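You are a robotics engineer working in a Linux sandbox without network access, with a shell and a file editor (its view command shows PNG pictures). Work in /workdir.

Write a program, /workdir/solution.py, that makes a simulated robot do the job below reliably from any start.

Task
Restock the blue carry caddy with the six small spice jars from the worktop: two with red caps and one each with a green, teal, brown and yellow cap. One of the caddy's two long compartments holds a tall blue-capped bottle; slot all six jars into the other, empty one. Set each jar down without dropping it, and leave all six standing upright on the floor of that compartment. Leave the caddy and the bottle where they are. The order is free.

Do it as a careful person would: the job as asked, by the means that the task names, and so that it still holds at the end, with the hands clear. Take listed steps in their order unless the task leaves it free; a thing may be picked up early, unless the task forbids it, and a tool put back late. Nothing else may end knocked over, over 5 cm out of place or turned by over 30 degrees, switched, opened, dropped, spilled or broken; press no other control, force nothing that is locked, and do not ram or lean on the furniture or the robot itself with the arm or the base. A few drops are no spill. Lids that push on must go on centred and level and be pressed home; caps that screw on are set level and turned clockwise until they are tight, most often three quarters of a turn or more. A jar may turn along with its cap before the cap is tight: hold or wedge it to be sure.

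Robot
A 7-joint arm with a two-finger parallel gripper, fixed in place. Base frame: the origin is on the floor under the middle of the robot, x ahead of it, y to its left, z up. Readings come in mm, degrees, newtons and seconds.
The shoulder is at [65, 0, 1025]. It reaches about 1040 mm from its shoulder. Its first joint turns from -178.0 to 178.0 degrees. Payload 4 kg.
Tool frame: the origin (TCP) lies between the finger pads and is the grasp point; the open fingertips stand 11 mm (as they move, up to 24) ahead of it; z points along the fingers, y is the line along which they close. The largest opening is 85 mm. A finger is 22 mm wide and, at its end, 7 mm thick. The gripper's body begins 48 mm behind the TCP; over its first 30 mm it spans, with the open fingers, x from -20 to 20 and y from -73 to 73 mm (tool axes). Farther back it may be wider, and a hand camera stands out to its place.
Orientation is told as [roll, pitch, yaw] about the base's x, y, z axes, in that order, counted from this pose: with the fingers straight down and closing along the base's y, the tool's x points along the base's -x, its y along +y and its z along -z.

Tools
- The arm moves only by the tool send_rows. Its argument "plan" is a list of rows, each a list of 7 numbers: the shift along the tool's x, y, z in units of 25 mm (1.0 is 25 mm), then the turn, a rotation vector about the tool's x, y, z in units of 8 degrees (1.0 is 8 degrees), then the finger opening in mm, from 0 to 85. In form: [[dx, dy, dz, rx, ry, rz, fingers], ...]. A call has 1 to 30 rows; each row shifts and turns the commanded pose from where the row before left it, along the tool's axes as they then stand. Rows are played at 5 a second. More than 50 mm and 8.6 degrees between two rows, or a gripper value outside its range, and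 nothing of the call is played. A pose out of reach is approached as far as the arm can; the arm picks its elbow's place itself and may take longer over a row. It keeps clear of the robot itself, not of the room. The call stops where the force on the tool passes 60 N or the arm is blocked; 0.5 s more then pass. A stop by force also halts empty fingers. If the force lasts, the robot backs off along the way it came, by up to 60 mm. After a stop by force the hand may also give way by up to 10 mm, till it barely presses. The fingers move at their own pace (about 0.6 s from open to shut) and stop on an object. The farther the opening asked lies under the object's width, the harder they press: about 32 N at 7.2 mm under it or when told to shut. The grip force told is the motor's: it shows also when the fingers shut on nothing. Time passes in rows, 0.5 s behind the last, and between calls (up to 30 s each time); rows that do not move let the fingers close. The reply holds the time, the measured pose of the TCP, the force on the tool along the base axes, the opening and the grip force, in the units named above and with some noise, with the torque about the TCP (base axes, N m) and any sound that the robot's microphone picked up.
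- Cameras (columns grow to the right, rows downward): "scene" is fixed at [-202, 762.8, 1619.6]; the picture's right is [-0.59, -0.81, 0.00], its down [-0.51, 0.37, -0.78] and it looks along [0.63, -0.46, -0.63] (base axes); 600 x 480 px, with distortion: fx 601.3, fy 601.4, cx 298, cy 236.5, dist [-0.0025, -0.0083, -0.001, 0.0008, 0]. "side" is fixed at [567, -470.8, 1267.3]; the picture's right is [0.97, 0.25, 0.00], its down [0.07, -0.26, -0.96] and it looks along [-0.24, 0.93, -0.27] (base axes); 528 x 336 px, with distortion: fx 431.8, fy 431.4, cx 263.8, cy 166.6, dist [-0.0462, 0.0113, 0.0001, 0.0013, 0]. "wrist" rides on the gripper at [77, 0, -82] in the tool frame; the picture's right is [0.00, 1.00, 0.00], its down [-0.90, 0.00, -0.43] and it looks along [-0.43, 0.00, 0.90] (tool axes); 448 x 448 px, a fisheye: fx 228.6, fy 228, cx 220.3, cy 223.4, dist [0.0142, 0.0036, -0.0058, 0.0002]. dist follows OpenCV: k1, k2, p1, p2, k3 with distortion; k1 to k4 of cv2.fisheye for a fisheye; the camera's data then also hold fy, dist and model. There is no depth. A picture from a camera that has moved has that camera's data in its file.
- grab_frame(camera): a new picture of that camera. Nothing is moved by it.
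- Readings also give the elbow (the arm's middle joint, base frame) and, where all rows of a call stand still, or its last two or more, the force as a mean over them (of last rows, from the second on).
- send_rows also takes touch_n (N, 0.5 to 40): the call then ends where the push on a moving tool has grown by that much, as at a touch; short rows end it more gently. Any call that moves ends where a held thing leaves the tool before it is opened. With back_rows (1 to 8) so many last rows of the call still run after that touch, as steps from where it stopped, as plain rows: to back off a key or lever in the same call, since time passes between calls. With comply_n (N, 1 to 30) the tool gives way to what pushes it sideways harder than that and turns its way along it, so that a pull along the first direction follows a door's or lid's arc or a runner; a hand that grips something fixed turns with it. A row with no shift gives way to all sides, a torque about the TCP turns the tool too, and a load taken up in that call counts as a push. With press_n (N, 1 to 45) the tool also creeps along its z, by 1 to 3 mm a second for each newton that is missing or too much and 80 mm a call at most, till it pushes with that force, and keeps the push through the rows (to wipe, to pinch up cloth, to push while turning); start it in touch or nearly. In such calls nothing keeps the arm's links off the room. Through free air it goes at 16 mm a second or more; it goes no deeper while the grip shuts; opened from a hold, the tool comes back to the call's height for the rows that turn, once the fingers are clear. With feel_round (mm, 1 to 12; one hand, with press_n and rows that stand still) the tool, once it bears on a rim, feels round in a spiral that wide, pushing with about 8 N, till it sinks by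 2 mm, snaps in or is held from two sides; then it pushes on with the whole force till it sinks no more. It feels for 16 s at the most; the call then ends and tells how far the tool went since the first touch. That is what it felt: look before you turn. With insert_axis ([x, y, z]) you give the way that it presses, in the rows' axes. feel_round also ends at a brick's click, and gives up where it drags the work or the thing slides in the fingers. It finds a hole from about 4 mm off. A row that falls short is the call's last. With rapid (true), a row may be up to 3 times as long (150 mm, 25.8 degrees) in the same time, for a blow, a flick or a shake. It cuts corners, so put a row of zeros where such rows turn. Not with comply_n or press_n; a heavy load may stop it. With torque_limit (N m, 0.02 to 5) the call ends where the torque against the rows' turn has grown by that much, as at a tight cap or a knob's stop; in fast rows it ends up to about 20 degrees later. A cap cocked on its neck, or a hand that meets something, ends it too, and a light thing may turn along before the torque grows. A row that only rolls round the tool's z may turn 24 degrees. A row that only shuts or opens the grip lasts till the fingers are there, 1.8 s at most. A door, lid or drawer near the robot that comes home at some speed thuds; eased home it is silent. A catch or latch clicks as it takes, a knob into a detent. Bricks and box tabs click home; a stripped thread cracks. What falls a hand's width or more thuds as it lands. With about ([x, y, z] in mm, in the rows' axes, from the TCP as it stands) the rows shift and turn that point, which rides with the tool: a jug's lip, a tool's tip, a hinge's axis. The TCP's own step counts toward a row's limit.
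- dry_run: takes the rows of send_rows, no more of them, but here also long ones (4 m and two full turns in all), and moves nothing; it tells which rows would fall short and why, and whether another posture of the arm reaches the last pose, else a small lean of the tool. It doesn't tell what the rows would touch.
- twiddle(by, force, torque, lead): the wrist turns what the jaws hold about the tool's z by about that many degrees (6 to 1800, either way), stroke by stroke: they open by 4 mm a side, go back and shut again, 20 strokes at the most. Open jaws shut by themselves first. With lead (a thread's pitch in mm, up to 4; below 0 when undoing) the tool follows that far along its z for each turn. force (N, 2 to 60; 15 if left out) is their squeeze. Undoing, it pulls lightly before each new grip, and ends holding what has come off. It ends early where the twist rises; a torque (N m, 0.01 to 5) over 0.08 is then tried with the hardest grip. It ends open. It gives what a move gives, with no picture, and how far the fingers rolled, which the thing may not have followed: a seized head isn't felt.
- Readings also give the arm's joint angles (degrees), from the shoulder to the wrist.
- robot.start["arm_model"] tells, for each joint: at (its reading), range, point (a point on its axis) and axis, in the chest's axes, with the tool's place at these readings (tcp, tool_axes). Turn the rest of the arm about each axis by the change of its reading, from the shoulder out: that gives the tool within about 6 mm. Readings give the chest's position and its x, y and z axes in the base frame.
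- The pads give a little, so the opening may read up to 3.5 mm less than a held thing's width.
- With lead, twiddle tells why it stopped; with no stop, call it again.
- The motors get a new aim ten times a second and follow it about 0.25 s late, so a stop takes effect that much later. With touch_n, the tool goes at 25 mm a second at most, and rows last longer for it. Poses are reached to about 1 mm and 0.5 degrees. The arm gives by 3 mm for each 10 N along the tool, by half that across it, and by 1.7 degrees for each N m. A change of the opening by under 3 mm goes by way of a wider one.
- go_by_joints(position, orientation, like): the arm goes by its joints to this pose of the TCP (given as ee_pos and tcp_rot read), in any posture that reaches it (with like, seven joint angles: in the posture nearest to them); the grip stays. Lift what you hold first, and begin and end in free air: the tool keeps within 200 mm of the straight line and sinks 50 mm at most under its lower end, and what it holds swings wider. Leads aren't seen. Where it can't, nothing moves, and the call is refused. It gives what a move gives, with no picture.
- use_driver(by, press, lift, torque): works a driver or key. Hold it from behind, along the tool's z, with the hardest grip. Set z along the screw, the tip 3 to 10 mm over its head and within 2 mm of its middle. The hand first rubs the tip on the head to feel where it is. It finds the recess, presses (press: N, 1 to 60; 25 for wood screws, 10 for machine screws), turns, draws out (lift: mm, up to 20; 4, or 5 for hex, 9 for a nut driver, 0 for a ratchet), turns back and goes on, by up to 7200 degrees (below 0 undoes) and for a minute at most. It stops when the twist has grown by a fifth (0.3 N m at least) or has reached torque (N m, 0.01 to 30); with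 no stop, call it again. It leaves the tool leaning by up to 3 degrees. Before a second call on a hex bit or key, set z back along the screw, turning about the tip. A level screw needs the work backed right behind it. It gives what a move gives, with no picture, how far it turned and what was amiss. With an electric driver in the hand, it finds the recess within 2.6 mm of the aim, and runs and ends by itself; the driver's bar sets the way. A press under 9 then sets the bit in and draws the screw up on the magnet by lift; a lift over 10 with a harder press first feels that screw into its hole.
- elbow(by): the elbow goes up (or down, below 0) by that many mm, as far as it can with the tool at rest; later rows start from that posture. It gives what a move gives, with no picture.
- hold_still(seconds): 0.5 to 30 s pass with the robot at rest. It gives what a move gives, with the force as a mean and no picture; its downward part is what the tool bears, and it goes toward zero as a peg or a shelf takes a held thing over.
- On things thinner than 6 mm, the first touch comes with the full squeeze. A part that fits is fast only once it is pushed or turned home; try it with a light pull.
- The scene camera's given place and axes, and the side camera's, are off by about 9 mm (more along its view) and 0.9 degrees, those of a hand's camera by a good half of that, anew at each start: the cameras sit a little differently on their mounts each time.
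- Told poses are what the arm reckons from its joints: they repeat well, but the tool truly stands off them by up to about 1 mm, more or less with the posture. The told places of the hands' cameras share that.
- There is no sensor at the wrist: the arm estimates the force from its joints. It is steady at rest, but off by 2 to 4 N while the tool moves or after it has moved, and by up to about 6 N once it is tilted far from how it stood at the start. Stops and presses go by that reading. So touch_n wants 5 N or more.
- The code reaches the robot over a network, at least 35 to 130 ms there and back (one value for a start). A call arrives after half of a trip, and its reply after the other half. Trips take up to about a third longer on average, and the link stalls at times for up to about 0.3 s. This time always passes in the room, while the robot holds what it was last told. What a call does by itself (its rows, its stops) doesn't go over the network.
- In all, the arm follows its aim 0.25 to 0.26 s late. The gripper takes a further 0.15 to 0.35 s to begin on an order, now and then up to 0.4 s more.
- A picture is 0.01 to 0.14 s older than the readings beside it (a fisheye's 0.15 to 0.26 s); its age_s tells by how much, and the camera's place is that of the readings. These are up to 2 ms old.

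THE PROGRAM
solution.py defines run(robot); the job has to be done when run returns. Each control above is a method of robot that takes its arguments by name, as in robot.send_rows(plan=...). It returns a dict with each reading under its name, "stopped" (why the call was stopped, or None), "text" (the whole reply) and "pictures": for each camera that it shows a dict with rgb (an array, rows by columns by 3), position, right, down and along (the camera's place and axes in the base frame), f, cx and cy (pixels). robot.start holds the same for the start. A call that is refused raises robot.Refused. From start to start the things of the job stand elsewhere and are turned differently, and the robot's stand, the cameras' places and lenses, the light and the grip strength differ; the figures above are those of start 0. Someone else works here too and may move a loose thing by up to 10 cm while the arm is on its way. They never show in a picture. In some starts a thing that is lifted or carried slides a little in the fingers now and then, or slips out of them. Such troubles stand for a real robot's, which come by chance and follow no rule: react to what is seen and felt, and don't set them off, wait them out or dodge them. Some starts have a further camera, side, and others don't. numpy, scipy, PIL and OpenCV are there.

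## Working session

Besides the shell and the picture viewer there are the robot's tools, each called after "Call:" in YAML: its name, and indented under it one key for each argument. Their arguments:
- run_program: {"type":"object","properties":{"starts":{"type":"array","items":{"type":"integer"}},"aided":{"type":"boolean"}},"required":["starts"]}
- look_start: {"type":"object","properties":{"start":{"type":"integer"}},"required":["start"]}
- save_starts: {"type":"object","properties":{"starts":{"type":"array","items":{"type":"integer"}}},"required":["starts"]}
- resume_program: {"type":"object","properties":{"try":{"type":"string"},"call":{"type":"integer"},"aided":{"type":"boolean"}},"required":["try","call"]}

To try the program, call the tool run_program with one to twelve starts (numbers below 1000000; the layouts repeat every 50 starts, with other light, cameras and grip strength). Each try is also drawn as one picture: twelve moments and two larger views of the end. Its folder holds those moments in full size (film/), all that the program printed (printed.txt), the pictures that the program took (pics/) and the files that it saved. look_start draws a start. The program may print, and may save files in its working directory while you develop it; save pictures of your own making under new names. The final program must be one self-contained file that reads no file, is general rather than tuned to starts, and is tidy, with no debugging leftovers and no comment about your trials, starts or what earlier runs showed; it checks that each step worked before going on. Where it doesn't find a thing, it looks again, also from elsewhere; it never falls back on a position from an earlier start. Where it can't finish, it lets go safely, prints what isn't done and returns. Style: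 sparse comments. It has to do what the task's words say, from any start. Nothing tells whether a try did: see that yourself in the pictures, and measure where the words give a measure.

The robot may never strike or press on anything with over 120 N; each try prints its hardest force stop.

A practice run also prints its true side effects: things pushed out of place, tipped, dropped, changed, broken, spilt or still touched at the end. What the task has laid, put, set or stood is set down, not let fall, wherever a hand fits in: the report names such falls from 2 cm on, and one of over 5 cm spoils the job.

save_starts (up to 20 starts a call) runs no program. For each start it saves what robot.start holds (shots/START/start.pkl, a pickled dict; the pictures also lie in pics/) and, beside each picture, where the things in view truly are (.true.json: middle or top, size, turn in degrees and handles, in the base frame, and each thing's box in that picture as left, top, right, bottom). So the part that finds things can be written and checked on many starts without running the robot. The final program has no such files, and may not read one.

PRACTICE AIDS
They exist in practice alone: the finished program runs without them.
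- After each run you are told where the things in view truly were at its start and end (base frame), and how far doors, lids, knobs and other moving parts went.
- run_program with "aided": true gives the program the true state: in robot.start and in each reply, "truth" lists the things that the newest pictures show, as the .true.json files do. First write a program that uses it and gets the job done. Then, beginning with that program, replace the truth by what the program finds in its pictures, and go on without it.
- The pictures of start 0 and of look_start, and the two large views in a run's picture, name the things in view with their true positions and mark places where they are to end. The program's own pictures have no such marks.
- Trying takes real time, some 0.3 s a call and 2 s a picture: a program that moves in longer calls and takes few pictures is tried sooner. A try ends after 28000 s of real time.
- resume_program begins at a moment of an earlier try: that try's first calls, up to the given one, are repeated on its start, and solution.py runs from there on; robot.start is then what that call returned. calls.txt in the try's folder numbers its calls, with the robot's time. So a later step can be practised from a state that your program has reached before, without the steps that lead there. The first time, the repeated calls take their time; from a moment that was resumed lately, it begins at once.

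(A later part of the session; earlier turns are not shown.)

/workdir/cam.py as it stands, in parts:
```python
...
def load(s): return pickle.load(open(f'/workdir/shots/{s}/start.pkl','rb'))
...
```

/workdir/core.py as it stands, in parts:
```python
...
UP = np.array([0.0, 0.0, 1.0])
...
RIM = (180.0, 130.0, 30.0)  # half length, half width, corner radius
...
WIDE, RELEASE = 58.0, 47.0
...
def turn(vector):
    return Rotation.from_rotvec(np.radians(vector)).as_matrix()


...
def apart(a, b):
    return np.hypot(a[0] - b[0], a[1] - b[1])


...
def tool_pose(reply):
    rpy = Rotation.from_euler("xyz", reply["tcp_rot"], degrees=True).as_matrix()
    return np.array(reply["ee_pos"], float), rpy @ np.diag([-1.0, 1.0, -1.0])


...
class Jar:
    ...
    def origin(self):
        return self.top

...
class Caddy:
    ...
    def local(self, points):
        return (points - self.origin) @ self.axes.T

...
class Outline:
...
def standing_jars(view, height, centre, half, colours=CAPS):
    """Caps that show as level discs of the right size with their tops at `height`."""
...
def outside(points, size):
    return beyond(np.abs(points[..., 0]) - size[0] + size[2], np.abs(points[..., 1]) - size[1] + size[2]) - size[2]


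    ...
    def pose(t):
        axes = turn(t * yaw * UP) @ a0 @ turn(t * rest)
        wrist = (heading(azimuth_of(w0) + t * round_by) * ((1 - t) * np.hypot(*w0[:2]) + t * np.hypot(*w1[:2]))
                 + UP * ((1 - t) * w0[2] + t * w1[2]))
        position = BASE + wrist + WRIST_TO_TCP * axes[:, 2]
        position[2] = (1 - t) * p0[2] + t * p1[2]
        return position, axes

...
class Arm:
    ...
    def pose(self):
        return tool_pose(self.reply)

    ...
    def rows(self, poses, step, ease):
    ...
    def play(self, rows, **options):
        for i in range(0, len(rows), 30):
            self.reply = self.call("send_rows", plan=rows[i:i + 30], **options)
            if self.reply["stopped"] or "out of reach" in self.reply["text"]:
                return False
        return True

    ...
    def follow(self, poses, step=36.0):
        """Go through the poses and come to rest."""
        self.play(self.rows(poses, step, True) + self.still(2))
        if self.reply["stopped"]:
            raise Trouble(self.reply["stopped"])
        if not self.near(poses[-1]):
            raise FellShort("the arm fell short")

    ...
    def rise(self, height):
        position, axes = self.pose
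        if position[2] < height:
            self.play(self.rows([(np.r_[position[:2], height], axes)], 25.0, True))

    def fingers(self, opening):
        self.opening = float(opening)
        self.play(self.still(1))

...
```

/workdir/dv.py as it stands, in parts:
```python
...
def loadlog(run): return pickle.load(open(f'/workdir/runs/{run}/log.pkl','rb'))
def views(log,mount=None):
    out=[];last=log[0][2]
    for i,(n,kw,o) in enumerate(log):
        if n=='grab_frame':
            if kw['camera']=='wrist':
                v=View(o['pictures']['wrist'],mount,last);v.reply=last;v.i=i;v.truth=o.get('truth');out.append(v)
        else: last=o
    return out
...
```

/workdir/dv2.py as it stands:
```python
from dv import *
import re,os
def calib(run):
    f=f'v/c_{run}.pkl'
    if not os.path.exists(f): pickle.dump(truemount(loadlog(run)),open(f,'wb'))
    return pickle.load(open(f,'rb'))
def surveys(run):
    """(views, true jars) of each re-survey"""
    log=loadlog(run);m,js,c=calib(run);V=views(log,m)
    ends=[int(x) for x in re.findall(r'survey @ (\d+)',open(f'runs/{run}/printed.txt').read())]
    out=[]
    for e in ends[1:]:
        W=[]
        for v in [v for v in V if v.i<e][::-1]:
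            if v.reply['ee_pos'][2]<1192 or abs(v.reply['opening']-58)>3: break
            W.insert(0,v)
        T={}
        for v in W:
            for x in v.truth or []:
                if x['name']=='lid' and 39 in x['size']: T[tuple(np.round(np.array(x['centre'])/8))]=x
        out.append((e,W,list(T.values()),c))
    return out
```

View /workdir/v/a.png

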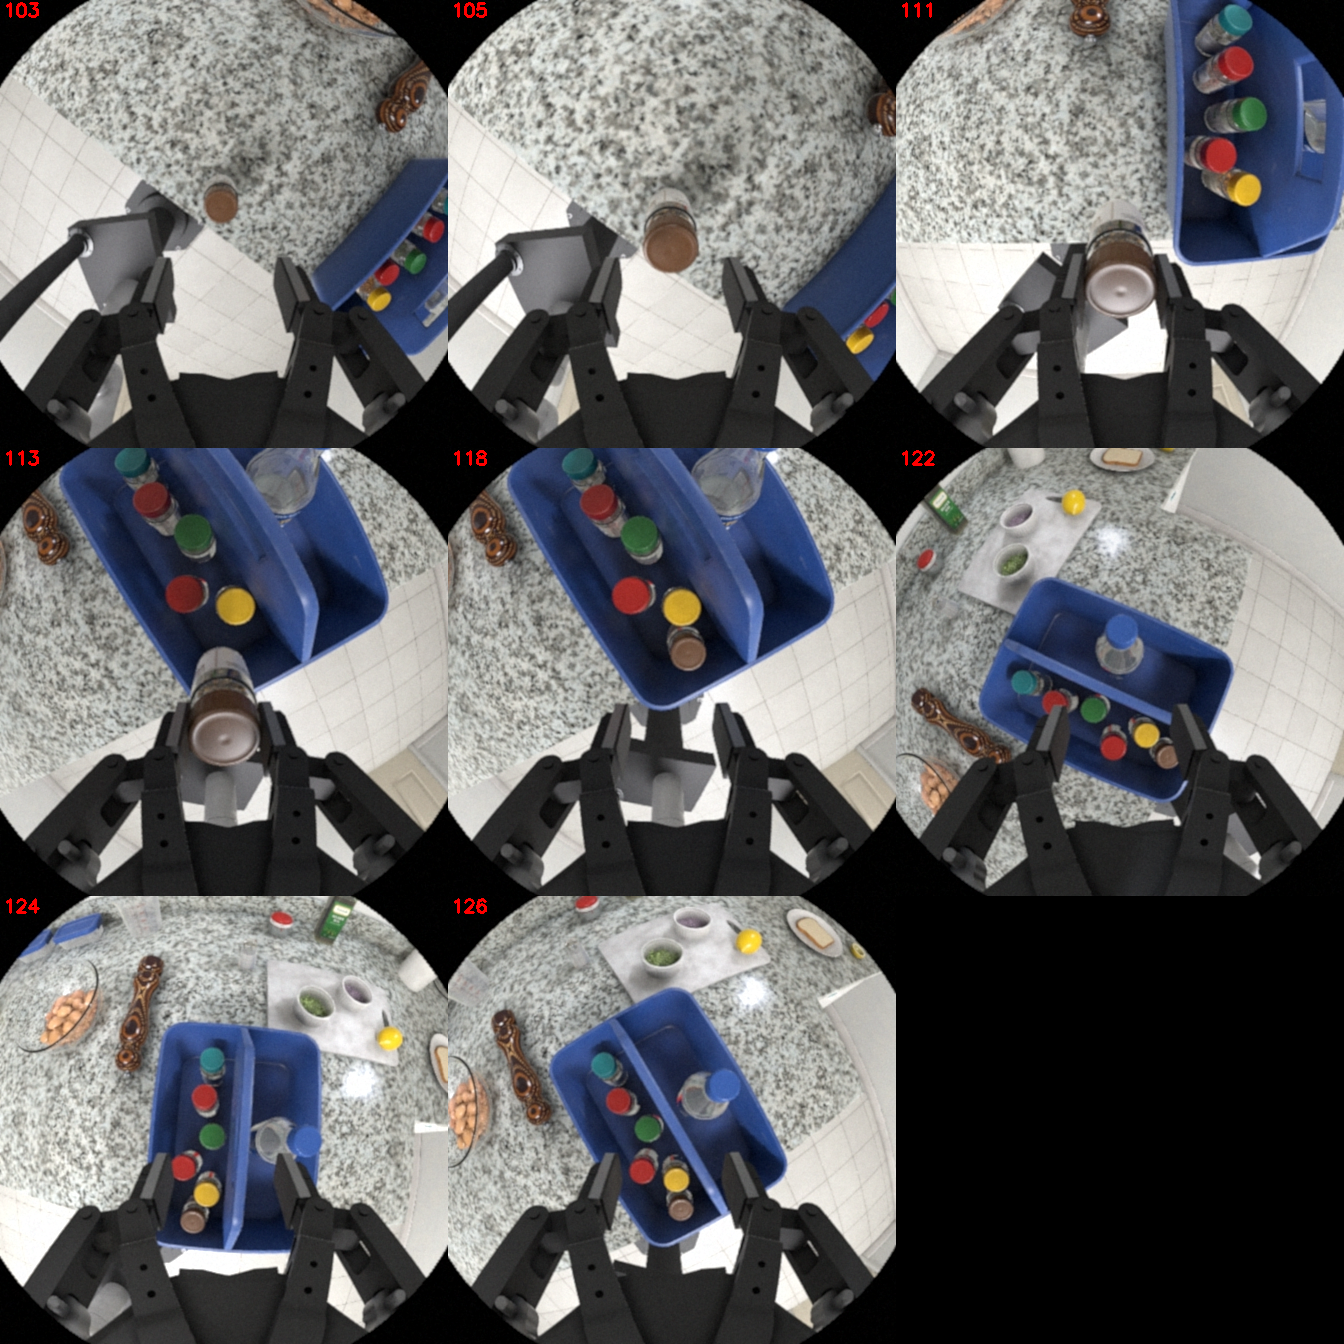

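```bash
cd /workdir && sed -n '112,120p' runs/011_start868617/calls.txt | cut -c1-200; cp core.py solution.py; cat >> solution.py <<'E'


def run(robot):
    arm = Arm(robot)
    def tell(tag):
        r = robot.grab_frame(camera="wrist")
        near = [(t["name"], t.get("centre") or t.get("middle")) for t in r["truth"] if t["name"] in ("lid", "spice jar")]
        near = [n for n in near if apart(n[1], (545, 120)) < 35]
        print(tag, arm.reply["clock"], arm.reply["ee_pos"], arm.reply["wrist_force"], arm.reply["opening"], near)
    arm.opening = 0.0
    tell("held")
    arm.fingers(RELEASE)
    tell("open")
    z = arm.pose[0][2]
    for dz in (5, 10, 20, 30, 60, 140):
        arm.rise(z + dz)
        tell(dz)
E
```

```text
112 228.8 s send_rows
113 228.9 s grab_frame
114 234.3 s send_rows
115 238.1 s send_rows
116 239.3 s send_rows
117 241.7 s send_rows
118 241.8 s grab_frame
119 243.3 s send_rows
120 244.5 s send_rows
```

Call:
resume_program:
  try: "011_start868617"
  call: 115
  aided: true

```text
start 868617: the program ran to its end; ended at 249 s after 15 calls; force stops 0; side effects: spice tipped; spice was dropped, not set down; picture: runs/012_start868617/film.png
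truly, at the start (base frame, mm): spice jar middle [467.0, 287.0, 960.0], turned 31.0 degrees; spice jar middle [533.0, 372.0, 960.0], turned -87.0 degrees; spice jar middle [337.0, 575.0, 960.0], turned 76.0 degrees; spice jar middle [348.0, 308.0, 960.0], turned -122.0 degrees; spice jar middle [305.0, 450.0, 960.0], turned 136.0 degrees; spice jar middle [463.0, 466.0, 960.0], turned -176.0 degrees; lid middle [305.0, 450.0, 1004.0], turned 136.0 degrees; lid middle [348.0, 308.0, 1004.0], turned -122.0 degrees; lid middle [337.0, 575.0, 1004.0], turned 76.0 degrees; lid middle [467.0, 287.0, 1004.0], turned 31.0 degrees; lid middle [463.0, 466.0, 1004.0], turned -176.0 degrees; lid middle [533.0, 372.0, 1004.0], turned -87.0 degrees
truly, at the end (base frame, mm): spice jar middle [600.0, 182.0, 964.0], turned -93.0 degrees; caddy top [644.0, 204.0, 914.0], turned 45.0 degrees; spice jar middle [660.0, 189.0, 964.0], turned -161.0 degrees; spice jar middle [739.0, 281.0, 964.0], turned 4.0 degrees; spice jar middle [561.0, 125.0, 936.0], turned -179.0 degrees; spice jar middle [603.0, 127.0, 964.0], turned -15.0 degrees; spice jar middle [690.0, 242.0, 964.0], turned 133.0 degrees; lid middle [603.0, 127.0, 1008.0], turned -15.0 degrees; lid middle [600.0, 182.0, 1008.0], turned -93.0 degrees; lid middle [727.0, 122.0, 1141.0], turned -45.0 degrees; lid middle [660.0, 189.0, 1008.0], turned -161.0 degrees; lid middle [560.0, 169.0, 936.0], turned -179.0 degrees; carry caddy middle [686.0, 163.0, 1015.0], turned 45.0 degrees; lid middle [690.0, 242.0, 1008.0], turned 133.0 degrees; vinegar bottle middle [727.0, 122.0, 1030.0], turned -45.0 degrees; lid middle [739.0, 281.0, 1008.0], turned 4.0 degrees
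truly, parts that move: grind nut of the pepper mill turns from 0 (shut) to 270 (open) degrees: 135 at the start, 135 to 135 on the way, 135 at the end; head of the pepper mill turns from 0 (shut) to 360 (open) degrees: -0 at the start, -0 to -0 on the way, -0 at the end; base unit drawer slides from 0 (shut) to 475 (open) mm: 0 at the start, 0 to 0 on the way, 0 at the end
held 238.1 [541.4, 126.4, 1018.8] [-0.6, -0.1, 0.5] 38.5 [('spice jar', [542.0, 126.0, 964.0]), ('lid', [542.0, 126.0, 1009.0])]
open 239.4 [541.5, 126.4, 1018.6] [-0.4, -0.2, -0.6] 47.5 [('spice jar', [543.0, 121.0, 964.0]), ('lid', [543.0, 122.0, 1009.0])]
5 240.9 [541.9, 126.7, 1023.0] [-0.7, -0.6, -1.3] 47.5 [('spice jar', [546.0, 117.0, 966.0]), ('lid', [543.0, 123.0, 1010.0])]
10 242.4 [541.8, 126.6, 1029.5] [0.0, 1.7, -2.0] 47.5 [('spice jar', [549.0, 111.0, 966.0]), ('lid', [544.0, 123.0, 1009.0])]
20 243.9 [541.7, 126.4, 1038.3] [-1.0, -1.2, -1.9] 47.5 [('spice jar', [550.0, 109.0, 966.0]), ('lid', [546.0, 120.0, 1009.0])]
30 245.4 [541.3, 126.7, 1048.1] [0.1, -0.1, -2.9] 47.5 [('spice jar', [551.0, 106.0, 975.0]), ('lid', [546.0, 120.0, 1017.0])]
60 247.1 [541.4, 127.0, 1079.0] [0.5, 1.6, -3.3] 47.5 [('spice jar', [551.0, 107.0, 1006.0]), ('lid', [546.0, 120.0, 1048.0])]
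140 249.2 [541.1, 127.3, 1158.9] [0.4, 0.0, 0.2] 47.5 [('spice jar', [561.0, 125.0, 936.0])]
```

```bash
cd /workdir && ls runs/012_start868617 runs/012_start868617/pics | head -40; python3 - <<'E'
import cv2,glob,numpy as np
fs=sorted(glob.glob('/workdir/runs/012_start868617/pics/*wrist*.png'))
print(fs)
ims=[cv2.resize(cv2.imread(f)[130:370,110:350],None,fx=1.6,fy=1.6,interpolation=cv2.INTER_CUBIC) for f in fs][-8:]
while len(ims)%4: ims.append(np.zeros_like(ims[0]))
cv2.imwrite('/workdir/v/a.png',np.vstack([np.hstack(ims[i:i+4]) for i in range(0,len(ims),4)]))
E
```

```text
runs/012_start868617:
calls.txt
film
film.png
pics
printed.txt
solution.py

runs/012_start868617/pics:
145_wrist.json
145_wrist.png
147_wrist.json
147_wrist.png
149_wrist.json
149_wrist.png
151_wrist.json
151_wrist.png
153_wrist.json
153_wrist.png
155_wrist.json
155_wrist.png
157_wrist.json
157_wrist.png
159_wrist.json
159_wrist.png
['/workdir/runs/012_start868617/pics/145_wrist.png', '/workdir/runs/012_start868617/pics/147_wrist.png', '/workdir/runs/012_start868617/pics/149_wrist.png', '/workdir/runs/012_start868617/pics/151_wrist.png', '/workdir/runs/012_start868617/pics/153_wrist.png', '/workdir/runs/012_start868617/pics/155_wrist.png', '/workdir/runs/012_start868617/pics/157_wrist.png', '/workdir/runs/012_start868617/pics/159_wrist.png']
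```

View /workdir/v/a.png

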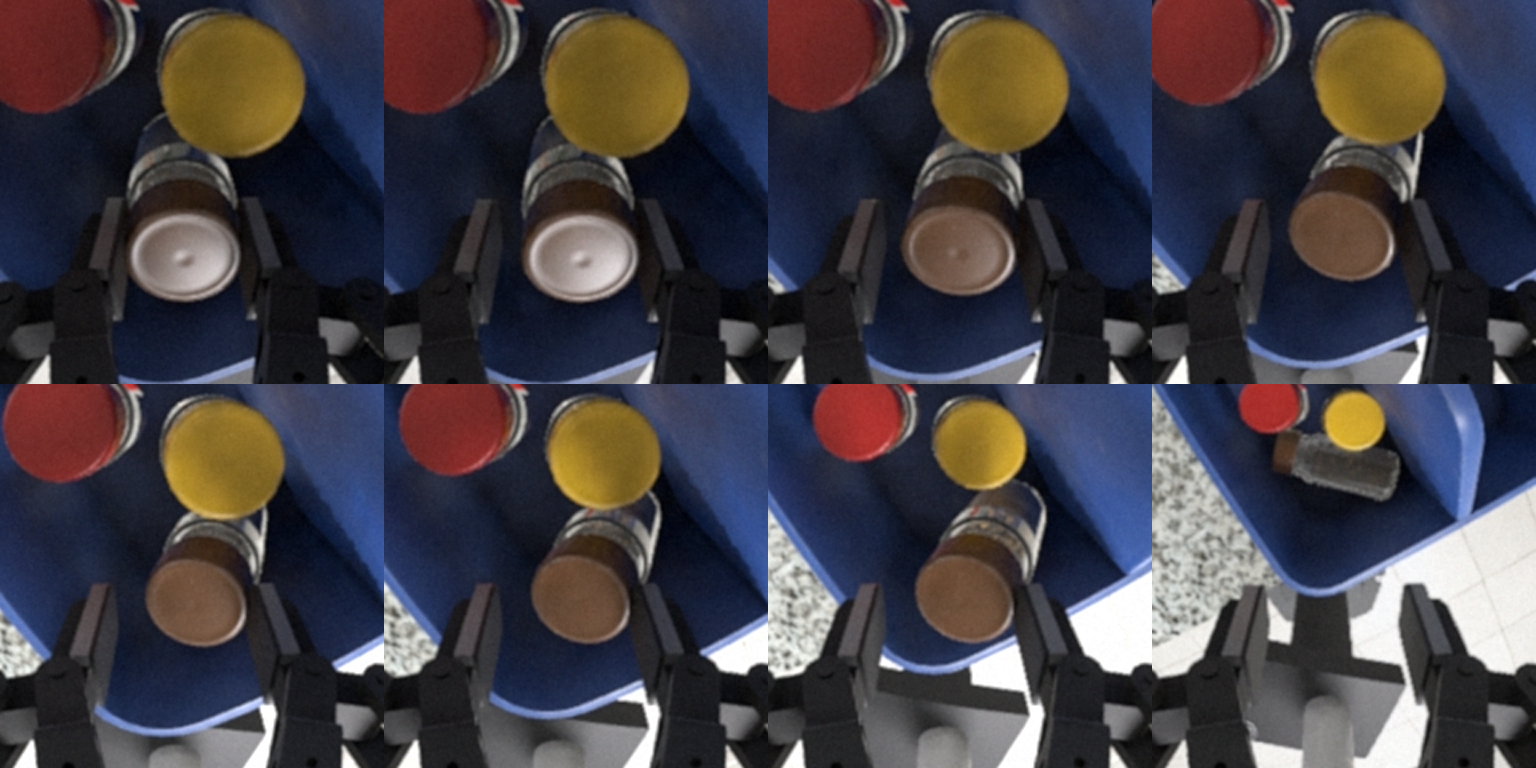

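```bash
cd /workdir && cat > t21.py <<'E'
from dv2 import *
import sys,glob
from multiprocessing import Pool
def one(run):
    try:
        log=loadlog(run);m,js,c=calib(run)
    except Exception as e:
        return [(run,'err',str(e))]
    V={v.i:v for v in views(log,m)}
    out=[];prev=None
    for i,(n,kw,o) in enumerate(log):
        if n!='send_rows': continue
        op=kw['plan'][-1][6]
        if prev==0 and op==47:
            p,a=tool_pose(o);g=p+10*a[:,2]
            v=V.get(i+2)
            if v is not None and outside(c.local(g),RIM)<0:
                top=np.r_[g[:2],c.origin[2]+107]
                cand=standing_jars(v,top[2],top,60)
                if cand:
                    j=min(cand,key=lambda j:apart(j.top,top))
                    d=j.top-top
                    x=np.cross(a[:,1],UP)
                    out.append((run,i,j.colour,round(d@x,1),round(d@a[:,1],1),round(np.degrees(np.arccos(-a[2,2]))),log[i-1][2]['opening'],log[i-1][2]['grasp_force']))
        prev=op
    return out
if __name__=='__main__':
    runs=[os.path.basename(d) for p in sys.argv[1:] for d in sorted(glob.glob(f'runs/{p}_*'))]
    R=[r for o in Pool(4).map(one,runs) for r in o]
    pickle.dump(R,open('v/rel.pkl','wb'))
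    print([r for r in R if r[1]=='err'])
    R=[r for r in R if r[1]!='err']
    y=np.array([r[4] for r in R]);x=np.array([r[3] for r in R])
    print(len(R),'y',y.mean(),y.std(),'x',x.mean(),x.std())
    print(np.histogram(np.abs(y),[0,1,2,3,4,6,10,30]))
    for r in R:
        if abs(r[4])>2.2 or abs(r[3])>3.5: print(r)
    print('openings',np.unique([r[6] for r in R],return_counts=True))
    print('force',np.percentile([r[7] for r in R],[0,10,50,90,100]))
E
nproc; time python3 t21.py 007 008 009 011
```

```text
2multiprocessing.pool.RemoteTraceback: 
"""
Traceback (most recent call last):
  File "/workdir/t21.py", line 24, in one
    out.append((run,i,j.colour,round(d@x,1),round(d@a[:,1],1),round(np.degrees(np.arccos(-a[2,2]))),log[i-1][2]['opening'],log[i-1][2]['grasp_force']))
                                                                                                    ~~~~~~~~~~~^^^^^^^^^^^
KeyError: 'opening'
"""

The above exception was the direct cause of the following exception:

Traceback (most recent call last):
  File "/workdir/t21.py", line 29, in <module>
    R=[r for o in Pool(4).map(one,runs) for r in o]
                  ~~~~~~~~~~~^^^^^^^^^^
KeyError: 'opening'

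real	0m41.175s
user	1m19.305s
sys	0m1.789s
```

```bash
cd /workdir && sed -i "s/log\[i-1\]\[2\]\['opening'\],log\[i-1\]\[2\]\['grasp_force'\]/last['opening'],last['grasp_force']/; s/        prev=op/        prev=op;last=o/" t21.py && time python3 t21.py 007 008 009 011
```

```text
[]
247 y -0.202834008097166 2.0355226091313123 x 0.0465587044534413 0.9369486500708439
(array([200,  44,   1,   0,   0,   0,   2]), array([ 0,  1,  2,  3,  4,  6, 10, 30]))
('008_start18', 120, 'brown', np.float64(-8.8), np.float64(-22.1), 5, 38.4, 37.8)
('011_start868617', 116, 'brown', np.float64(-2.8), np.float64(20.4), 5, 38.5, 23.4)
openings (array([38.2, 38.3, 38.4, 38.5, 38.6, 38.7, 38.8, 38.9, 39.2]), array([ 2,  7, 23, 14,  4, 32, 76, 85,  4]))
force [19.2  20.76 28.2  40.84 45.1 ]
real	0m23.312s
user	0m43.815s
sys	0m2.070s
```

```bash
cd /workdir && cat > t22.py <<'E'
import pickle,collections,numpy as np
R=pickle.load(open('v/rel.pkl','rb'))
D=collections.defaultdict(list)
for r in R: D[(r[2],r[5])].append(r)
for k in sorted(D): print(k,len(D[k]),sorted(collections.Counter(r[6] for r in D[k]).items()))
E
python3 t22.py; cat > t20.py <<'E'
from dv import *
import sys
log=loadlog('008_start18')
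for i,(n,kw,o) in enumerate(log):
    if i>=106:
        if n=='send_rows':
            print(i,len(kw['plan']),kw.get('touch_n'),o['clock'],o['ee_pos'],o['tcp_rot'],o['wrist_force'],o['opening'],o['grasp_force'],(o['stopped'] or '')[:20])
        else: print(i,n)
for t in log[-1][2].get('truth') or []: print(t)
E
python3 t20.py | cut -c1-260
```

```text
('brown', 0) 3 [(38.8, 2), (38.9, 1)]
('brown', 5) 7 [(38.4, 1), (38.5, 1), (38.6, 1), (38.7, 1), (38.8, 1), (38.9, 2)]
('brown', 10) 3 [(38.3, 1), (38.8, 2)]
('brown', 20) 4 [(38.8, 2), (38.9, 2)]
('brown', 25) 11 [(38.5, 1), (38.7, 3), (38.8, 3), (38.9, 4)]
('brown', 30) 2 [(38.8, 2)]
('brown', 35) 10 [(38.4, 3), (38.7, 1), (38.9, 6)]
('brown', 40) 1 [(38.7, 1)]
('green', 0) 5 [(38.8, 2), (38.9, 3)]
('green', 5) 4 [(38.4, 2), (38.5, 1), (38.9, 1)]
('green', 25) 8 [(38.4, 3), (38.8, 4), (38.9, 1)]
('green', 30) 3 [(38.5, 1), (38.7, 1), (38.9, 1)]
('green', 35) 21 [(38.3, 1), (38.6, 1), (38.7, 4), (38.8, 4), (38.9, 11)]
('green', 40) 1 [(38.4, 1)]
('red', 0) 12 [(38.2, 1), (38.3, 1), (38.4, 1), (38.5, 1), (38.7, 2), (38.8, 4), (38.9, 2)]
('red', 1) 1 [(38.8, 1)]
('red', 5) 18 [(38.3, 1), (38.4, 1), (38.5, 1), (38.7, 2), (38.8, 6), (38.9, 7)]
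('red', 10) 1 [(38.4, 1)]
('red', 20) 4 [(38.4, 1), (38.7, 1), (38.8, 2)]
('red', 25) 19 [(38.6, 1), (38.7, 2), (38.8, 7), (38.9, 9)]
('red', 30) 4 [(38.4, 1), (38.5, 1), (38.9, 2)]
('red', 35) 17 [(38.3, 1), (38.4, 2), (38.7, 2), (38.8, 10), (38.9, 1), (39.2, 1)]
('red', 40) 5 [(38.8, 1), (38.9, 4)]
('red', 45) 1 [(38.7, 1)]
('teal', 0) 1 [(38.9, 1)]
('teal', 5) 2 [(38.8, 1), (38.9, 1)]
('teal', 20) 3 [(38.5, 1), (38.8, 2)]
('teal', 25) 8 [(38.2, 1), (38.3, 1), (38.5, 1), (38.7, 2), (38.9, 2), (39.2, 1)]
('teal', 30) 8 [(38.7, 1), (38.8, 3), (38.9, 4)]
('teal', 35) 19 [(38.4, 1), (38.5, 1), (38.7, 3), (38.8, 6), (38.9, 6), (39.2, 2)]
('yellow', 0) 5 [(38.3, 1), (38.4, 1), (38.5, 1), (38.7, 1), (38.9, 1)]
('yellow', 5) 3 [(38.7, 1), (38.8, 1), (38.9, 1)]
('yellow', 20) 2 [(38.5, 1), (38.9, 1)]
('yellow', 25) 9 [(38.4, 1), (38.8, 6), (38.9, 2)]
('yellow', 30) 3 [(38.7, 1), (38.9, 2)]
('yellow', 35) 19 [(38.4, 3), (38.5, 2), (38.6, 1), (38.7, 2), (38.8, 4), (38.9, 7)]
106 grab_frame
107 8 None 196.4 [340.6, 258.3, 1059.6] [0.0, 5.3, 102.5] [0.1, -0.4, 0.7] 57.6 0.0 
108 grab_frame
109 1 None 197.4 [339.6, 257.6, 1049.3] [0.1, 4.8, 102.5] [0.8, -1.0, 1.3] 57.6 0.1 
110 7 9.0 199.4 [339.9, 258.0, 1015.2] [0.1, 4.8, 102.5] [-0.8, -0.1, 1.1] 57.6 0.1 
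111 1 None 201.3 [340.0, 258.0, 1015.6] [0.1, 4.8, 102.5] [-1.7, -0.1, 1.6] 38.4 37.2 
112 grab_frame
113 11 None 204.3 [339.7, 258.5, 1160.3] [0.1, 4.8, 102.5] [0.1, -0.6, -2.6] 38.4 37.6 
114 grab_frame
115 18 None 208.7 [506.6, 162.5, 1161.3] [0.1, 5.2, -167.7] [-1.0, 0.1, -1.9] 38.4 37.2 
116 grab_frame
117 23 9.0 214.1 [506.6, 162.7, 1050.0] [0.0, 5.1, -167.3] [0.6, -0.4, -0.7] 38.4 37.2 
118 17 6.0 217.8 [507.6, 162.6, 1019.9] [0.1, 5.0, -167.3] [0.0, -1.3, 0.2] 38.4 37.8 stopped in row 16: t
119 grab_frame
120 1 None 219.2 [507.5, 162.7, 1019.7] [0.2, 4.5, -167.3] [1.0, -0.1, 0.4] 47.2 0.0 
121 9 None 221.6 [506.3, 161.6, 1161.2] [0.0, 5.1, -167.3] [0.5, 0.1, -1.2] 47.2 0.0 
122 grab_frame
123 9 None 224.2 [632.1, 190.7, 1245.8] [-0.4, 25.1, -162.0] [1.3, -1.1, -0.5] 47.2 0.0 
124 grab_frame
{'name': 'spice jar', 'centre': [624.0, 224.0, 964.0], 'size': [43.0, 43.0, 100.0], 'yaw': 26.0, 'tilt': 0, 'foot_top_z': [914.0, 1014.0]}
{'name': 'spice jar', 'centre': [560.0, 218.0, 964.0], 'size': [43.0, 43.0, 100.0], 'yaw': -106.0, 'tilt': 0, 'foot_top_z': [914.0, 1014.0]}
{'name': 'spice jar', 'centre': [563.0, 163.0, 964.0], 'size': [43.0, 43.0, 100.0], 'yaw': -85.0, 'tilt': 0, 'foot_top_z': [914.0, 1014.0]}
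{'name': 'spice jar', 'centre': [512.0, 187.0, 964.0], 'size': [43.0, 43.0, 100.0], 'yaw': -137.0, 'tilt': 0, 'foot_top_z': [914.0, 1014.0]}
{'name': 'spice jar', 'centre': [704.0, 317.0, 964.0], 'size': [43.0, 43.0, 100.0], 'yaw': -104.0, 'tilt': 0, 'foot_top_z': [914.0, 1014.0]}
{'name': 'spice jar', 'centre': [656.0, 278.0, 964.0], 'size': [43.0, 43.0, 100.0], 'yaw': -67.0, 'tilt': 0, 'foot_top_z': [914.0, 1014.0]}
{'name': 'lid', 'centre': [692.0, 157.0, 1141.0], 'size': [32.0, 32.0, 18.0], 'yaw': -45.0, 'tilt': 0, 'foot_top_z': [1132.0, 1150.0]}
{'name': 'lid', 'centre': [624.0, 224.0, 1008.0], 'size': [39.0, 39.0, 18.0], 'yaw': 26.0, 'tilt': 0, 'foot_top_z': [999.0, 1017.0]}
{'name': 'lid', 'centre': [563.0, 163.0, 1008.0], 'size': [39.0, 39.0, 18.0], 'yaw': -85.0, 'tilt': 0, 'foot_top_z': [999.0, 1017.0]}
{'name': 'lid', 'centre': [560.0, 218.0, 1008.0], 'size': [39.0, 39.0, 18.0], 'yaw': -106.0, 'tilt': 0, 'foot_top_z': [999.0, 1017.0]}
{'name': 'vinegar bottle', 'centre': [692.0, 157.0, 1030.0], 'size': [66.0, 66.0, 233.0], 'yaw': -45.0, 'tilt': 0, 'foot_top_z': [914.0, 1147.0]}
{'name': 'lid', 'centre': [656.0, 278.0, 1008.0], 'size': [39.0, 39.0, 18.0], 'yaw': -67.0, 'tilt': 0, 'foot_top_z': [999.0, 1017.0]}
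{'name': 'lid', 'centre': [512.0, 187.0, 1008.0], 'size': [39.0, 39.0, 18.0], 'yaw': -137.0, 'tilt': 0, 'foot_top_z': [999.0, 1017.0]}
{'name': 'carry caddy', 'centre': [651.0, 198.0, 1015.0], 'size': [360.0, 260.0, 210.0], 'yaw': 45.0, 'tilt': 0, 'foot_top_z': [910.0, 1120.0], 'handles': [[651.0, 198.0, 1108.0]]}
{'name': 'lid', 'centre': [704.0, 317.0, 1008.0], 'size': [39.0, 39.0, 18.0], 'yaw': -104.0, 'tilt': 0, 'foot_top_z': [999.0, 1017.0]}
{'name': 'grind nut of the pepper mill', 'centre': [571.0, 429.0, 941.0], 'handles': [[570.0, 428.0, 941.0]], 'moves': 'turns', 'axis': [0.71, 0.71, 0.0], 'pivot': [573.0, 431.0, 941.0], 'now': 135.0, 'shut_open': [0.0, 270.0]}
```

```bash
cd /workdir && cat > src/x_common.py <<'E'


class Lab:
    def __init__(self, robot, at):
        self.arm, self.robot, self.at = Arm(robot), robot, np.array(at, float)

    def state(self):
        r = self.robot.grab_frame(camera="wrist")
        self.r = r
        def near(name):
            c = [t for t in r["truth"] if t["name"] == name and apart(t["centre"], self.at) < 50]
            return c and min(c, key=lambda t: apart(t["centre"], self.at))
        lid, jar = near("lid"), near("spice jar")
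        p, a = self.arm.pose
        self.lid, self.jar = lid, jar
        if not lid:
            return None
        self.at = np.array(lid["centre"], float)
        return ((self.at - p) @ a).round(1).tolist(), jar and jar["tilt"], lid["yaw"], self.arm.reply["opening"]
E
cat core.py src/x_common.py > solution.py; cat >> solution.py <<'E'


def run(robot):
    L = Lab(robot, (348, 308, 1004)); arm = L.arm
    arm.opening = 0.0
    print("held", L.state())
    for k in range(4):
        arm.fingers(RELEASE); print("open", L.state())
        arm.fingers(0); print("held", L.state())
    arm.fingers(RELEASE); print("open", L.state())
    arm.fingers(58); print("open", L.state())
E
```

```text
(no output)
```

Call:
resume_program:
  try: "011_start868617"
  call: 108
  aided: true

```text
start 868617: the program ran to its end; ended at 236 s after 21 calls; force stops 0; side effects: none; picture: runs/013_start868617/film.png
truly, at the start (base frame, mm): spice jar middle [467.0, 287.0, 960.0], turned 31.0 degrees; spice jar middle [533.0, 372.0, 960.0], turned -87.0 degrees; spice jar middle [337.0, 575.0, 960.0], turned 76.0 degrees; spice jar middle [348.0, 308.0, 960.0], turned -122.0 degrees; spice jar middle [305.0, 450.0, 960.0], turned 136.0 degrees; spice jar middle [463.0, 466.0, 960.0], turned -176.0 degrees; lid middle [305.0, 450.0, 1004.0], turned 136.0 degrees; lid middle [348.0, 308.0, 1004.0], turned -122.0 degrees; lid middle [337.0, 575.0, 1004.0], turned 76.0 degrees; lid middle [467.0, 287.0, 1004.0], turned 31.0 degrees; lid middle [463.0, 466.0, 1004.0], turned -176.0 degrees; lid middle [533.0, 372.0, 1004.0], turned -87.0 degrees
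truly, at the end (base frame, mm): spice jar middle [595.0, 181.0, 964.0], turned -90.0 degrees; caddy top [644.0, 204.0, 914.0], turned 45.0 degrees; spice jar middle [660.0, 189.0, 964.0], turned -161.0 degrees; spice jar middle [739.0, 281.0, 964.0], turned 4.0 degrees; spice jar middle [348.0, 308.0, 960.0], turned -122.0 degrees; spice jar middle [596.0, 127.0, 964.0], turned -17.0 degrees; spice jar middle [690.0, 242.0, 964.0], turned 133.0 degrees; lid middle [348.0, 308.0, 1004.0], turned -122.0 degrees; lid middle [595.0, 181.0, 1008.0], turned -90.0 degrees; grind nut of the pepper mill middle [606.0, 394.0, 941.0], turned to 135.0 degrees (shut 0.0, open 270.0); base unit drawer middle [415.0, 486.0, 780.0], slid to 0.0 (shut 0.0, open 475.0); lid middle [596.0, 127.0, 1008.0], turned -17.0 degrees; head of the pepper mill middle [629.0, 418.0, 941.0], turned to -0.0 degrees (shut 0.0, open 360.0); lid middle [660.0, 189.0, 1008.0], turned -161.0 degrees; lid middle [690.0, 242.0, 1008.0], turned 133.0 degrees; carry caddy middle [686.0, 163.0, 1015.0], turned 45.0 degrees
truly, parts that move: grind nut of the pepper mill turns from 0 (shut) to 270 (open) degrees: 135 at the start, 135 to 135 on the way, 135 at the end; head of the pepper mill turns from 0 (shut) to 360 (open) degrees: -0 at the start, -0 to -0 on the way, -0 at the end; base unit drawer slides from 0 (shut) to 475 (open) mm: 0 at the start, 0 to 0 on the way, 0 at the end
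held ([-0.4, 0.5, 9.8], 0, -122.0, 38.5)
open ([-0.6, -0.5, 10.8], 0, -122.0, 47.5)
held ([-0.5, 0.6, 10.9], 0, -122.0, 38.5)
open ([-0.6, -0.4, 10.9], 0, -122.0, 47.5)
held ([-0.5, 0.6, 10.9], 0, -122.0, 38.5)
open ([-0.6, -0.4, 10.9], 0, -122.0, 47.5)
held ([-0.6, -0.4, 11.0], 0, -122.0, 38.5)
open ([-0.6, -0.4, 11.0], 0, -122.0, 47.5)
held ([-0.6, -0.4, 11.0], 0, -122.0, 38.5)
open ([-0.6, -0.4, 11.0], 0, -122.0, 47.5)
open ([-0.6, -0.4, 11.0], 0, -122.0, 58.5)
```

```bash
cd /workdir && cat core.py src/x_common.py > solution.py; cat >> solution.py <<'E'


def run(robot):
    L = Lab(robot, (542, 126, 1008)); arm = L.arm
    arm.opening = 0.0
    print("held", L.state())
    for k in range(2):
        arm.fingers(RELEASE); print("open", L.state())
        arm.reply = robot.hold_still(seconds=2); print("wait", L.state())
        arm.fingers(0); print("held", L.state())
    arm.fingers(RELEASE); print("open", L.state())
    p, a = arm.pose
    for name, pose in [("down4", (p - 4 * UP, a)), ("back", (p, a)), ("x+5", (p + 5 * a[:, 0], a)), ("x-5", (p - 5 * a[:, 0], a)), ("back", (p, a)),
                       ("yaw", (p, turn(15 * UP) @ a)), ("yaw-", (p, turn(-15 * UP) @ a)), ("back", (p, a))]:
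        arm.play(arm.rows([pose], 5.0, False)); print(name, L.state())
    arm.fingers(0); print("held", L.state())
    arm.fingers(RELEASE); print("open", L.state())
E
```

```text
(no output)
```

Call:
resume_program:
  try: "011_start868617"
  call: 115
  aided: true

```text
start 868617: the program ran to its end; ended at 264 s after 35 calls; force stops 0; side effects: spice/cap is still touched; picture: runs/014_start868617/film.png
truly, at the start (base frame, mm): spice jar middle [467.0, 287.0, 960.0], turned 31.0 degrees; spice jar middle [533.0, 372.0, 960.0], turned -87.0 degrees; spice jar middle [337.0, 575.0, 960.0], turned 76.0 degrees; spice jar middle [348.0, 308.0, 960.0], turned -122.0 degrees; spice jar middle [305.0, 450.0, 960.0], turned 136.0 degrees; spice jar middle [463.0, 466.0, 960.0], turned -176.0 degrees; lid middle [305.0, 450.0, 1004.0], turned 136.0 degrees; lid middle [348.0, 308.0, 1004.0], turned -122.0 degrees; lid middle [337.0, 575.0, 1004.0], turned 76.0 degrees; lid middle [467.0, 287.0, 1004.0], turned 31.0 degrees; lid middle [463.0, 466.0, 1004.0], turned -176.0 degrees; lid middle [533.0, 372.0, 1004.0], turned -87.0 degrees
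truly, at the end (base frame, mm): spice jar middle [595.0, 181.0, 964.0], turned -90.0 degrees; caddy top [644.0, 204.0, 914.0], turned 45.0 degrees; spice jar middle [660.0, 189.0, 964.0], turned -161.0 degrees; spice jar middle [739.0, 281.0, 964.0], turned 4.0 degrees; spice jar middle [543.0, 122.0, 964.0], turned 167.0 degrees; spice jar middle [596.0, 127.0, 964.0], turned -17.0 degrees; spice jar middle [690.0, 242.0, 964.0], turned 133.0 degrees; lid middle [543.0, 122.0, 1008.0], turned 167.0 degrees; lid middle [596.0, 127.0, 1008.0], turned -17.0 degrees; lid middle [595.0, 181.0, 1008.0], turned -90.0 degrees; lid middle [660.0, 189.0, 1008.0], turned -161.0 degrees; carry caddy middle [686.0, 163.0, 1015.0], turned 45.0 degrees; vinegar bottle middle [727.0, 122.0, 1030.0], turned -45.0 degrees; lid middle [690.0, 242.0, 1008.0], turned 133.0 degrees; lid middle [727.0, 122.0, 1141.0], turned -45.0 degrees; lid middle [739.0, 281.0, 1008.0], turned 4.0 degrees
held ([-0.4, 0.5, 9.8], 0, 168.0, 38.5)
open ([-0.5, 4.6, 9.6], 1, 168.0, 47.5)
wait ([-0.5, 4.7, 9.6], 1, 168.0, 47.5)
held ([-0.5, 0.2, 9.9], 3, 168.0, 38.8)
open ([-0.6, 4.3, 9.9], 0, 168.0, 46.8)
wait ([-0.6, 4.3, 9.9], 0, 168.0, 46.8)
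held ([-0.6, -0.1, 10.2], 2, 168.0, 38.8)
open ([-0.4, 4.2, 10.5], 0, 168.0, 46.8)
down4 ([0.2, 4.2, 6.6], 0, 168.0, 46.8)
back ([-0.2, 4.4, 10.7], 0, 168.0, 46.8)
x+5 ([-5.6, 3.9, 10.7], 0, 168.0, 46.8)
x-5 ([4.2, 4.0, 10.6], 0, 168.0, 46.8)
back ([0.0, 4.7, 8.9], 0, 168.0, 46.8)
yaw ([-0.9, 4.2, 11.2], 0, 169.0, 46.8)
yaw- ([-0.5, 4.1, 9.7], 1, 166.0, 46.8)
back ([-0.2, 4.9, 9.3], 0, 166.0, 46.8)
held ([-0.2, 0.6, 9.5], 3, 167.0, 39.2)
open ([0.1, 4.7, 9.2], 0, 167.0, 46.8)
```

```bash
cd /workdir && cat core.py src/x_common.py > solution.py; cat >> solution.py <<'E'


def run(robot):
    L = Lab(robot, (542, 126, 1008)); arm = L.arm
    arm.opening = 0.0
    arm.fingers(RELEASE); print("open", L.state())
    p, a = arm.pose
    x = np.cross(UP, a[:, 1]); x *= np.sign(x @ a[:, 0])
    for d in (8, 11, 14, 17):
        arm.play(arm.rows([(p - d * x, a)], 5.0, False)); print(d, L.state(), arm.reply["wrist_force"])
    arm.fingers(52); print("wider", L.state())
    arm.fingers(47)
    for dz in (10, 30, 60):
        arm.rise(p[2] + dz); print("up", dz, L.state())
E
```

```text
(no output)
```

Call:
resume_program:
  try: "011_start868617"
  call: 115
  aided: true

```text
start 868617: the program ran to its end; ended at 250 s after 19 calls; force stops 0; side effects: none; picture: runs/015_start868617/film.png
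truly, at the start (base frame, mm): spice jar middle [467.0, 287.0, 960.0], turned 31.0 degrees; spice jar middle [533.0, 372.0, 960.0], turned -87.0 degrees; spice jar middle [337.0, 575.0, 960.0], turned 76.0 degrees; spice jar middle [348.0, 308.0, 960.0], turned -122.0 degrees; spice jar middle [305.0, 450.0, 960.0], turned 136.0 degrees; spice jar middle [463.0, 466.0, 960.0], turned -176.0 degrees; lid middle [305.0, 450.0, 1004.0], turned 136.0 degrees; lid middle [348.0, 308.0, 1004.0], turned -122.0 degrees; lid middle [337.0, 575.0, 1004.0], turned 76.0 degrees; lid middle [467.0, 287.0, 1004.0], turned 31.0 degrees; lid middle [463.0, 466.0, 1004.0], turned -176.0 degrees; lid middle [533.0, 372.0, 1004.0], turned -87.0 degrees
truly, at the end (base frame, mm): spice jar middle [595.0, 181.0, 964.0], turned -90.0 degrees; caddy top [644.0, 204.0, 914.0], turned 45.0 degrees; spice jar middle [660.0, 189.0, 964.0], turned -161.0 degrees; spice jar middle [739.0, 282.0, 964.0], turned 4.0 degrees; spice jar middle [543.0, 120.0, 964.0], turned 165.0 degrees; spice jar middle [596.0, 127.0, 964.0], turned -17.0 degrees; spice jar middle [690.0, 242.0, 964.0], turned 133.0 degrees; lid middle [543.0, 120.0, 1008.0], turned 165.0 degrees; lid middle [596.0, 127.0, 1008.0], turned -17.0 degrees; lid middle [595.0, 181.0, 1008.0], turned -90.0 degrees; lid middle [660.0, 189.0, 1008.0], turned -161.0 degrees; carry caddy middle [686.0, 163.0, 1015.0], turned 45.0 degrees; lid middle [727.0, 122.0, 1141.0], turned -45.0 degrees; vinegar bottle middle [727.0, 122.0, 1030.0], turned -45.0 degrees; lid middle [690.0, 242.0, 1008.0], turned 133.0 degrees; lid middle [739.0, 282.0, 1008.0], turned 4.0 degrees
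open ([-0.4, 4.6, 9.6], 1, 168.0, 47.5)
8 ([5.6, 4.1, 10.4], 2, 167.0, 47.5) [1.2, 1.0, 1.2]
11 ([10.7, 4.6, 9.9], 1, 166.0, 47.5) [0.8, -0.3, -1.0]
14 ([13.0, 5.0, 11.1], 1, 166.0, 47.5) [0.6, 0.2, -0.9]
17 ([16.4, 5.7, 11.9], 1, 165.0, 47.5) [-0.3, -0.5, 0.1]
wider ([16.0, 4.7, 12.2], 0, 165.0, 52.0)
up 10 ([15.7, 5.6, 21.7], 0, 165.0, 47.2)
up 30 ([13.5, 6.8, 41.7], 0, 165.0, 47.2)
up 60 ([11.5, 6.7, 71.8], 0, 165.0, 47.2)
```

```bash
cd /workdir && cat core.py src/x_common.py > solution.py; cat >> solution.py <<'E'


def run(robot):
    L = Lab(robot, (542, 126, 1038)); arm = L.arm
    arm.opening = 0.0
    print("held", L.state(), L.jar)
    p, a = arm.pose
    arm.follow([(np.r_[p[:2], 1021.0], a)], 5.0)
    print("low", L.state(), L.jar["foot_top_z"], arm.reply["wrist_force"])
    arm.fingers(RELEASE); print("open", L.state())
    arm.fingers(52); print("wider", L.state())
E
```

```text
(no output)
```

Call:
resume_program:
  try: "011_start868617"
  call: 114
  aided: true

```text
start 868617: the program ran to its end; ended at 240 s after 7 calls; force stops 0; side effects: none; picture: runs/016_start868617/film.png
truly, at the start (base frame, mm): spice jar middle [467.0, 287.0, 960.0], turned 31.0 degrees; spice jar middle [533.0, 372.0, 960.0], turned -87.0 degrees; spice jar middle [337.0, 575.0, 960.0], turned 76.0 degrees; spice jar middle [348.0, 308.0, 960.0], turned -122.0 degrees; spice jar middle [305.0, 450.0, 960.0], turned 136.0 degrees; spice jar middle [463.0, 466.0, 960.0], turned -176.0 degrees; lid middle [305.0, 450.0, 1004.0], turned 136.0 degrees; lid middle [348.0, 308.0, 1004.0], turned -122.0 degrees; lid middle [337.0, 575.0, 1004.0], turned 76.0 degrees; lid middle [467.0, 287.0, 1004.0], turned 31.0 degrees; lid middle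 [463.0, 466.0, 1004.0], turned -176.0 degrees; lid middle [533.0, 372.0, 1004.0], turned -87.0 degrees
truly, at the end (base frame, mm): spice jar middle [595.0, 181.0, 964.0], turned -90.0 degrees; caddy top [644.0, 204.0, 914.0], turned 45.0 degrees; spice jar middle [660.0, 189.0, 964.0], turned -161.0 degrees; spice jar middle [739.0, 281.0, 964.0], turned 4.0 degrees; spice jar middle [543.0, 127.0, 964.0], turned 168.0 degrees; spice jar middle [596.0, 127.0, 964.0], turned -17.0 degrees; spice jar middle [690.0, 242.0, 964.0], turned 133.0 degrees; lid middle [543.0, 127.0, 1008.0], turned 168.0 degrees; lid middle [596.0, 127.0, 1008.0], turned -17.0 degrees; lid middle [595.0, 181.0, 1008.0], turned -90.0 degrees; lid middle [660.0, 189.0, 1008.0], turned -161.0 degrees; carry caddy middle [686.0, 163.0, 1015.0], turned 45.0 degrees; vinegar bottle middle [727.0, 122.0, 1030.0], turned -45.0 degrees; lid middle [690.0, 242.0, 1008.0], turned 133.0 degrees; lid middle [727.0, 122.0, 1141.0], turned -45.0 degrees; lid middle [739.0, 281.0, 1008.0], turned 4.0 degrees
truly, parts that move: grind nut of the pepper mill turns from 0 (shut) to 270 (open) degrees: 135 at the start, 135 to 135 on the way, 135 at the end; base unit drawer slides from 0 (shut) to 475 (open) mm: 0 at the start, 0 to 0 on the way, 0 at the end; head of the pepper mill turns from 0 (shut) to 360 (open) degrees: -0 at the start, -0 to -0 on the way, -0 at the end
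held ([-0.7, 0.1, 10.8], 1, 168.0, 38.5) {'name': 'spice jar', 'centre': [542.0, 128.0, 994.0], 'size': [43.0, 43.0, 100.0], 'yaw': 168.0, 'tilt': 1, 'foot_top_z': [944.0, 1044.0]}
low ([-1.1, 0.1, 9.6], 1, 168.0, 38.5) [916.0, 1016.0] [-1.3, -0.7, -0.5]
open ([-0.7, 1.3, 13.0], 0, 168.0, 47.5)
wider ([-0.7, 1.3, 12.9], 0, 168.0, 52.5)
```

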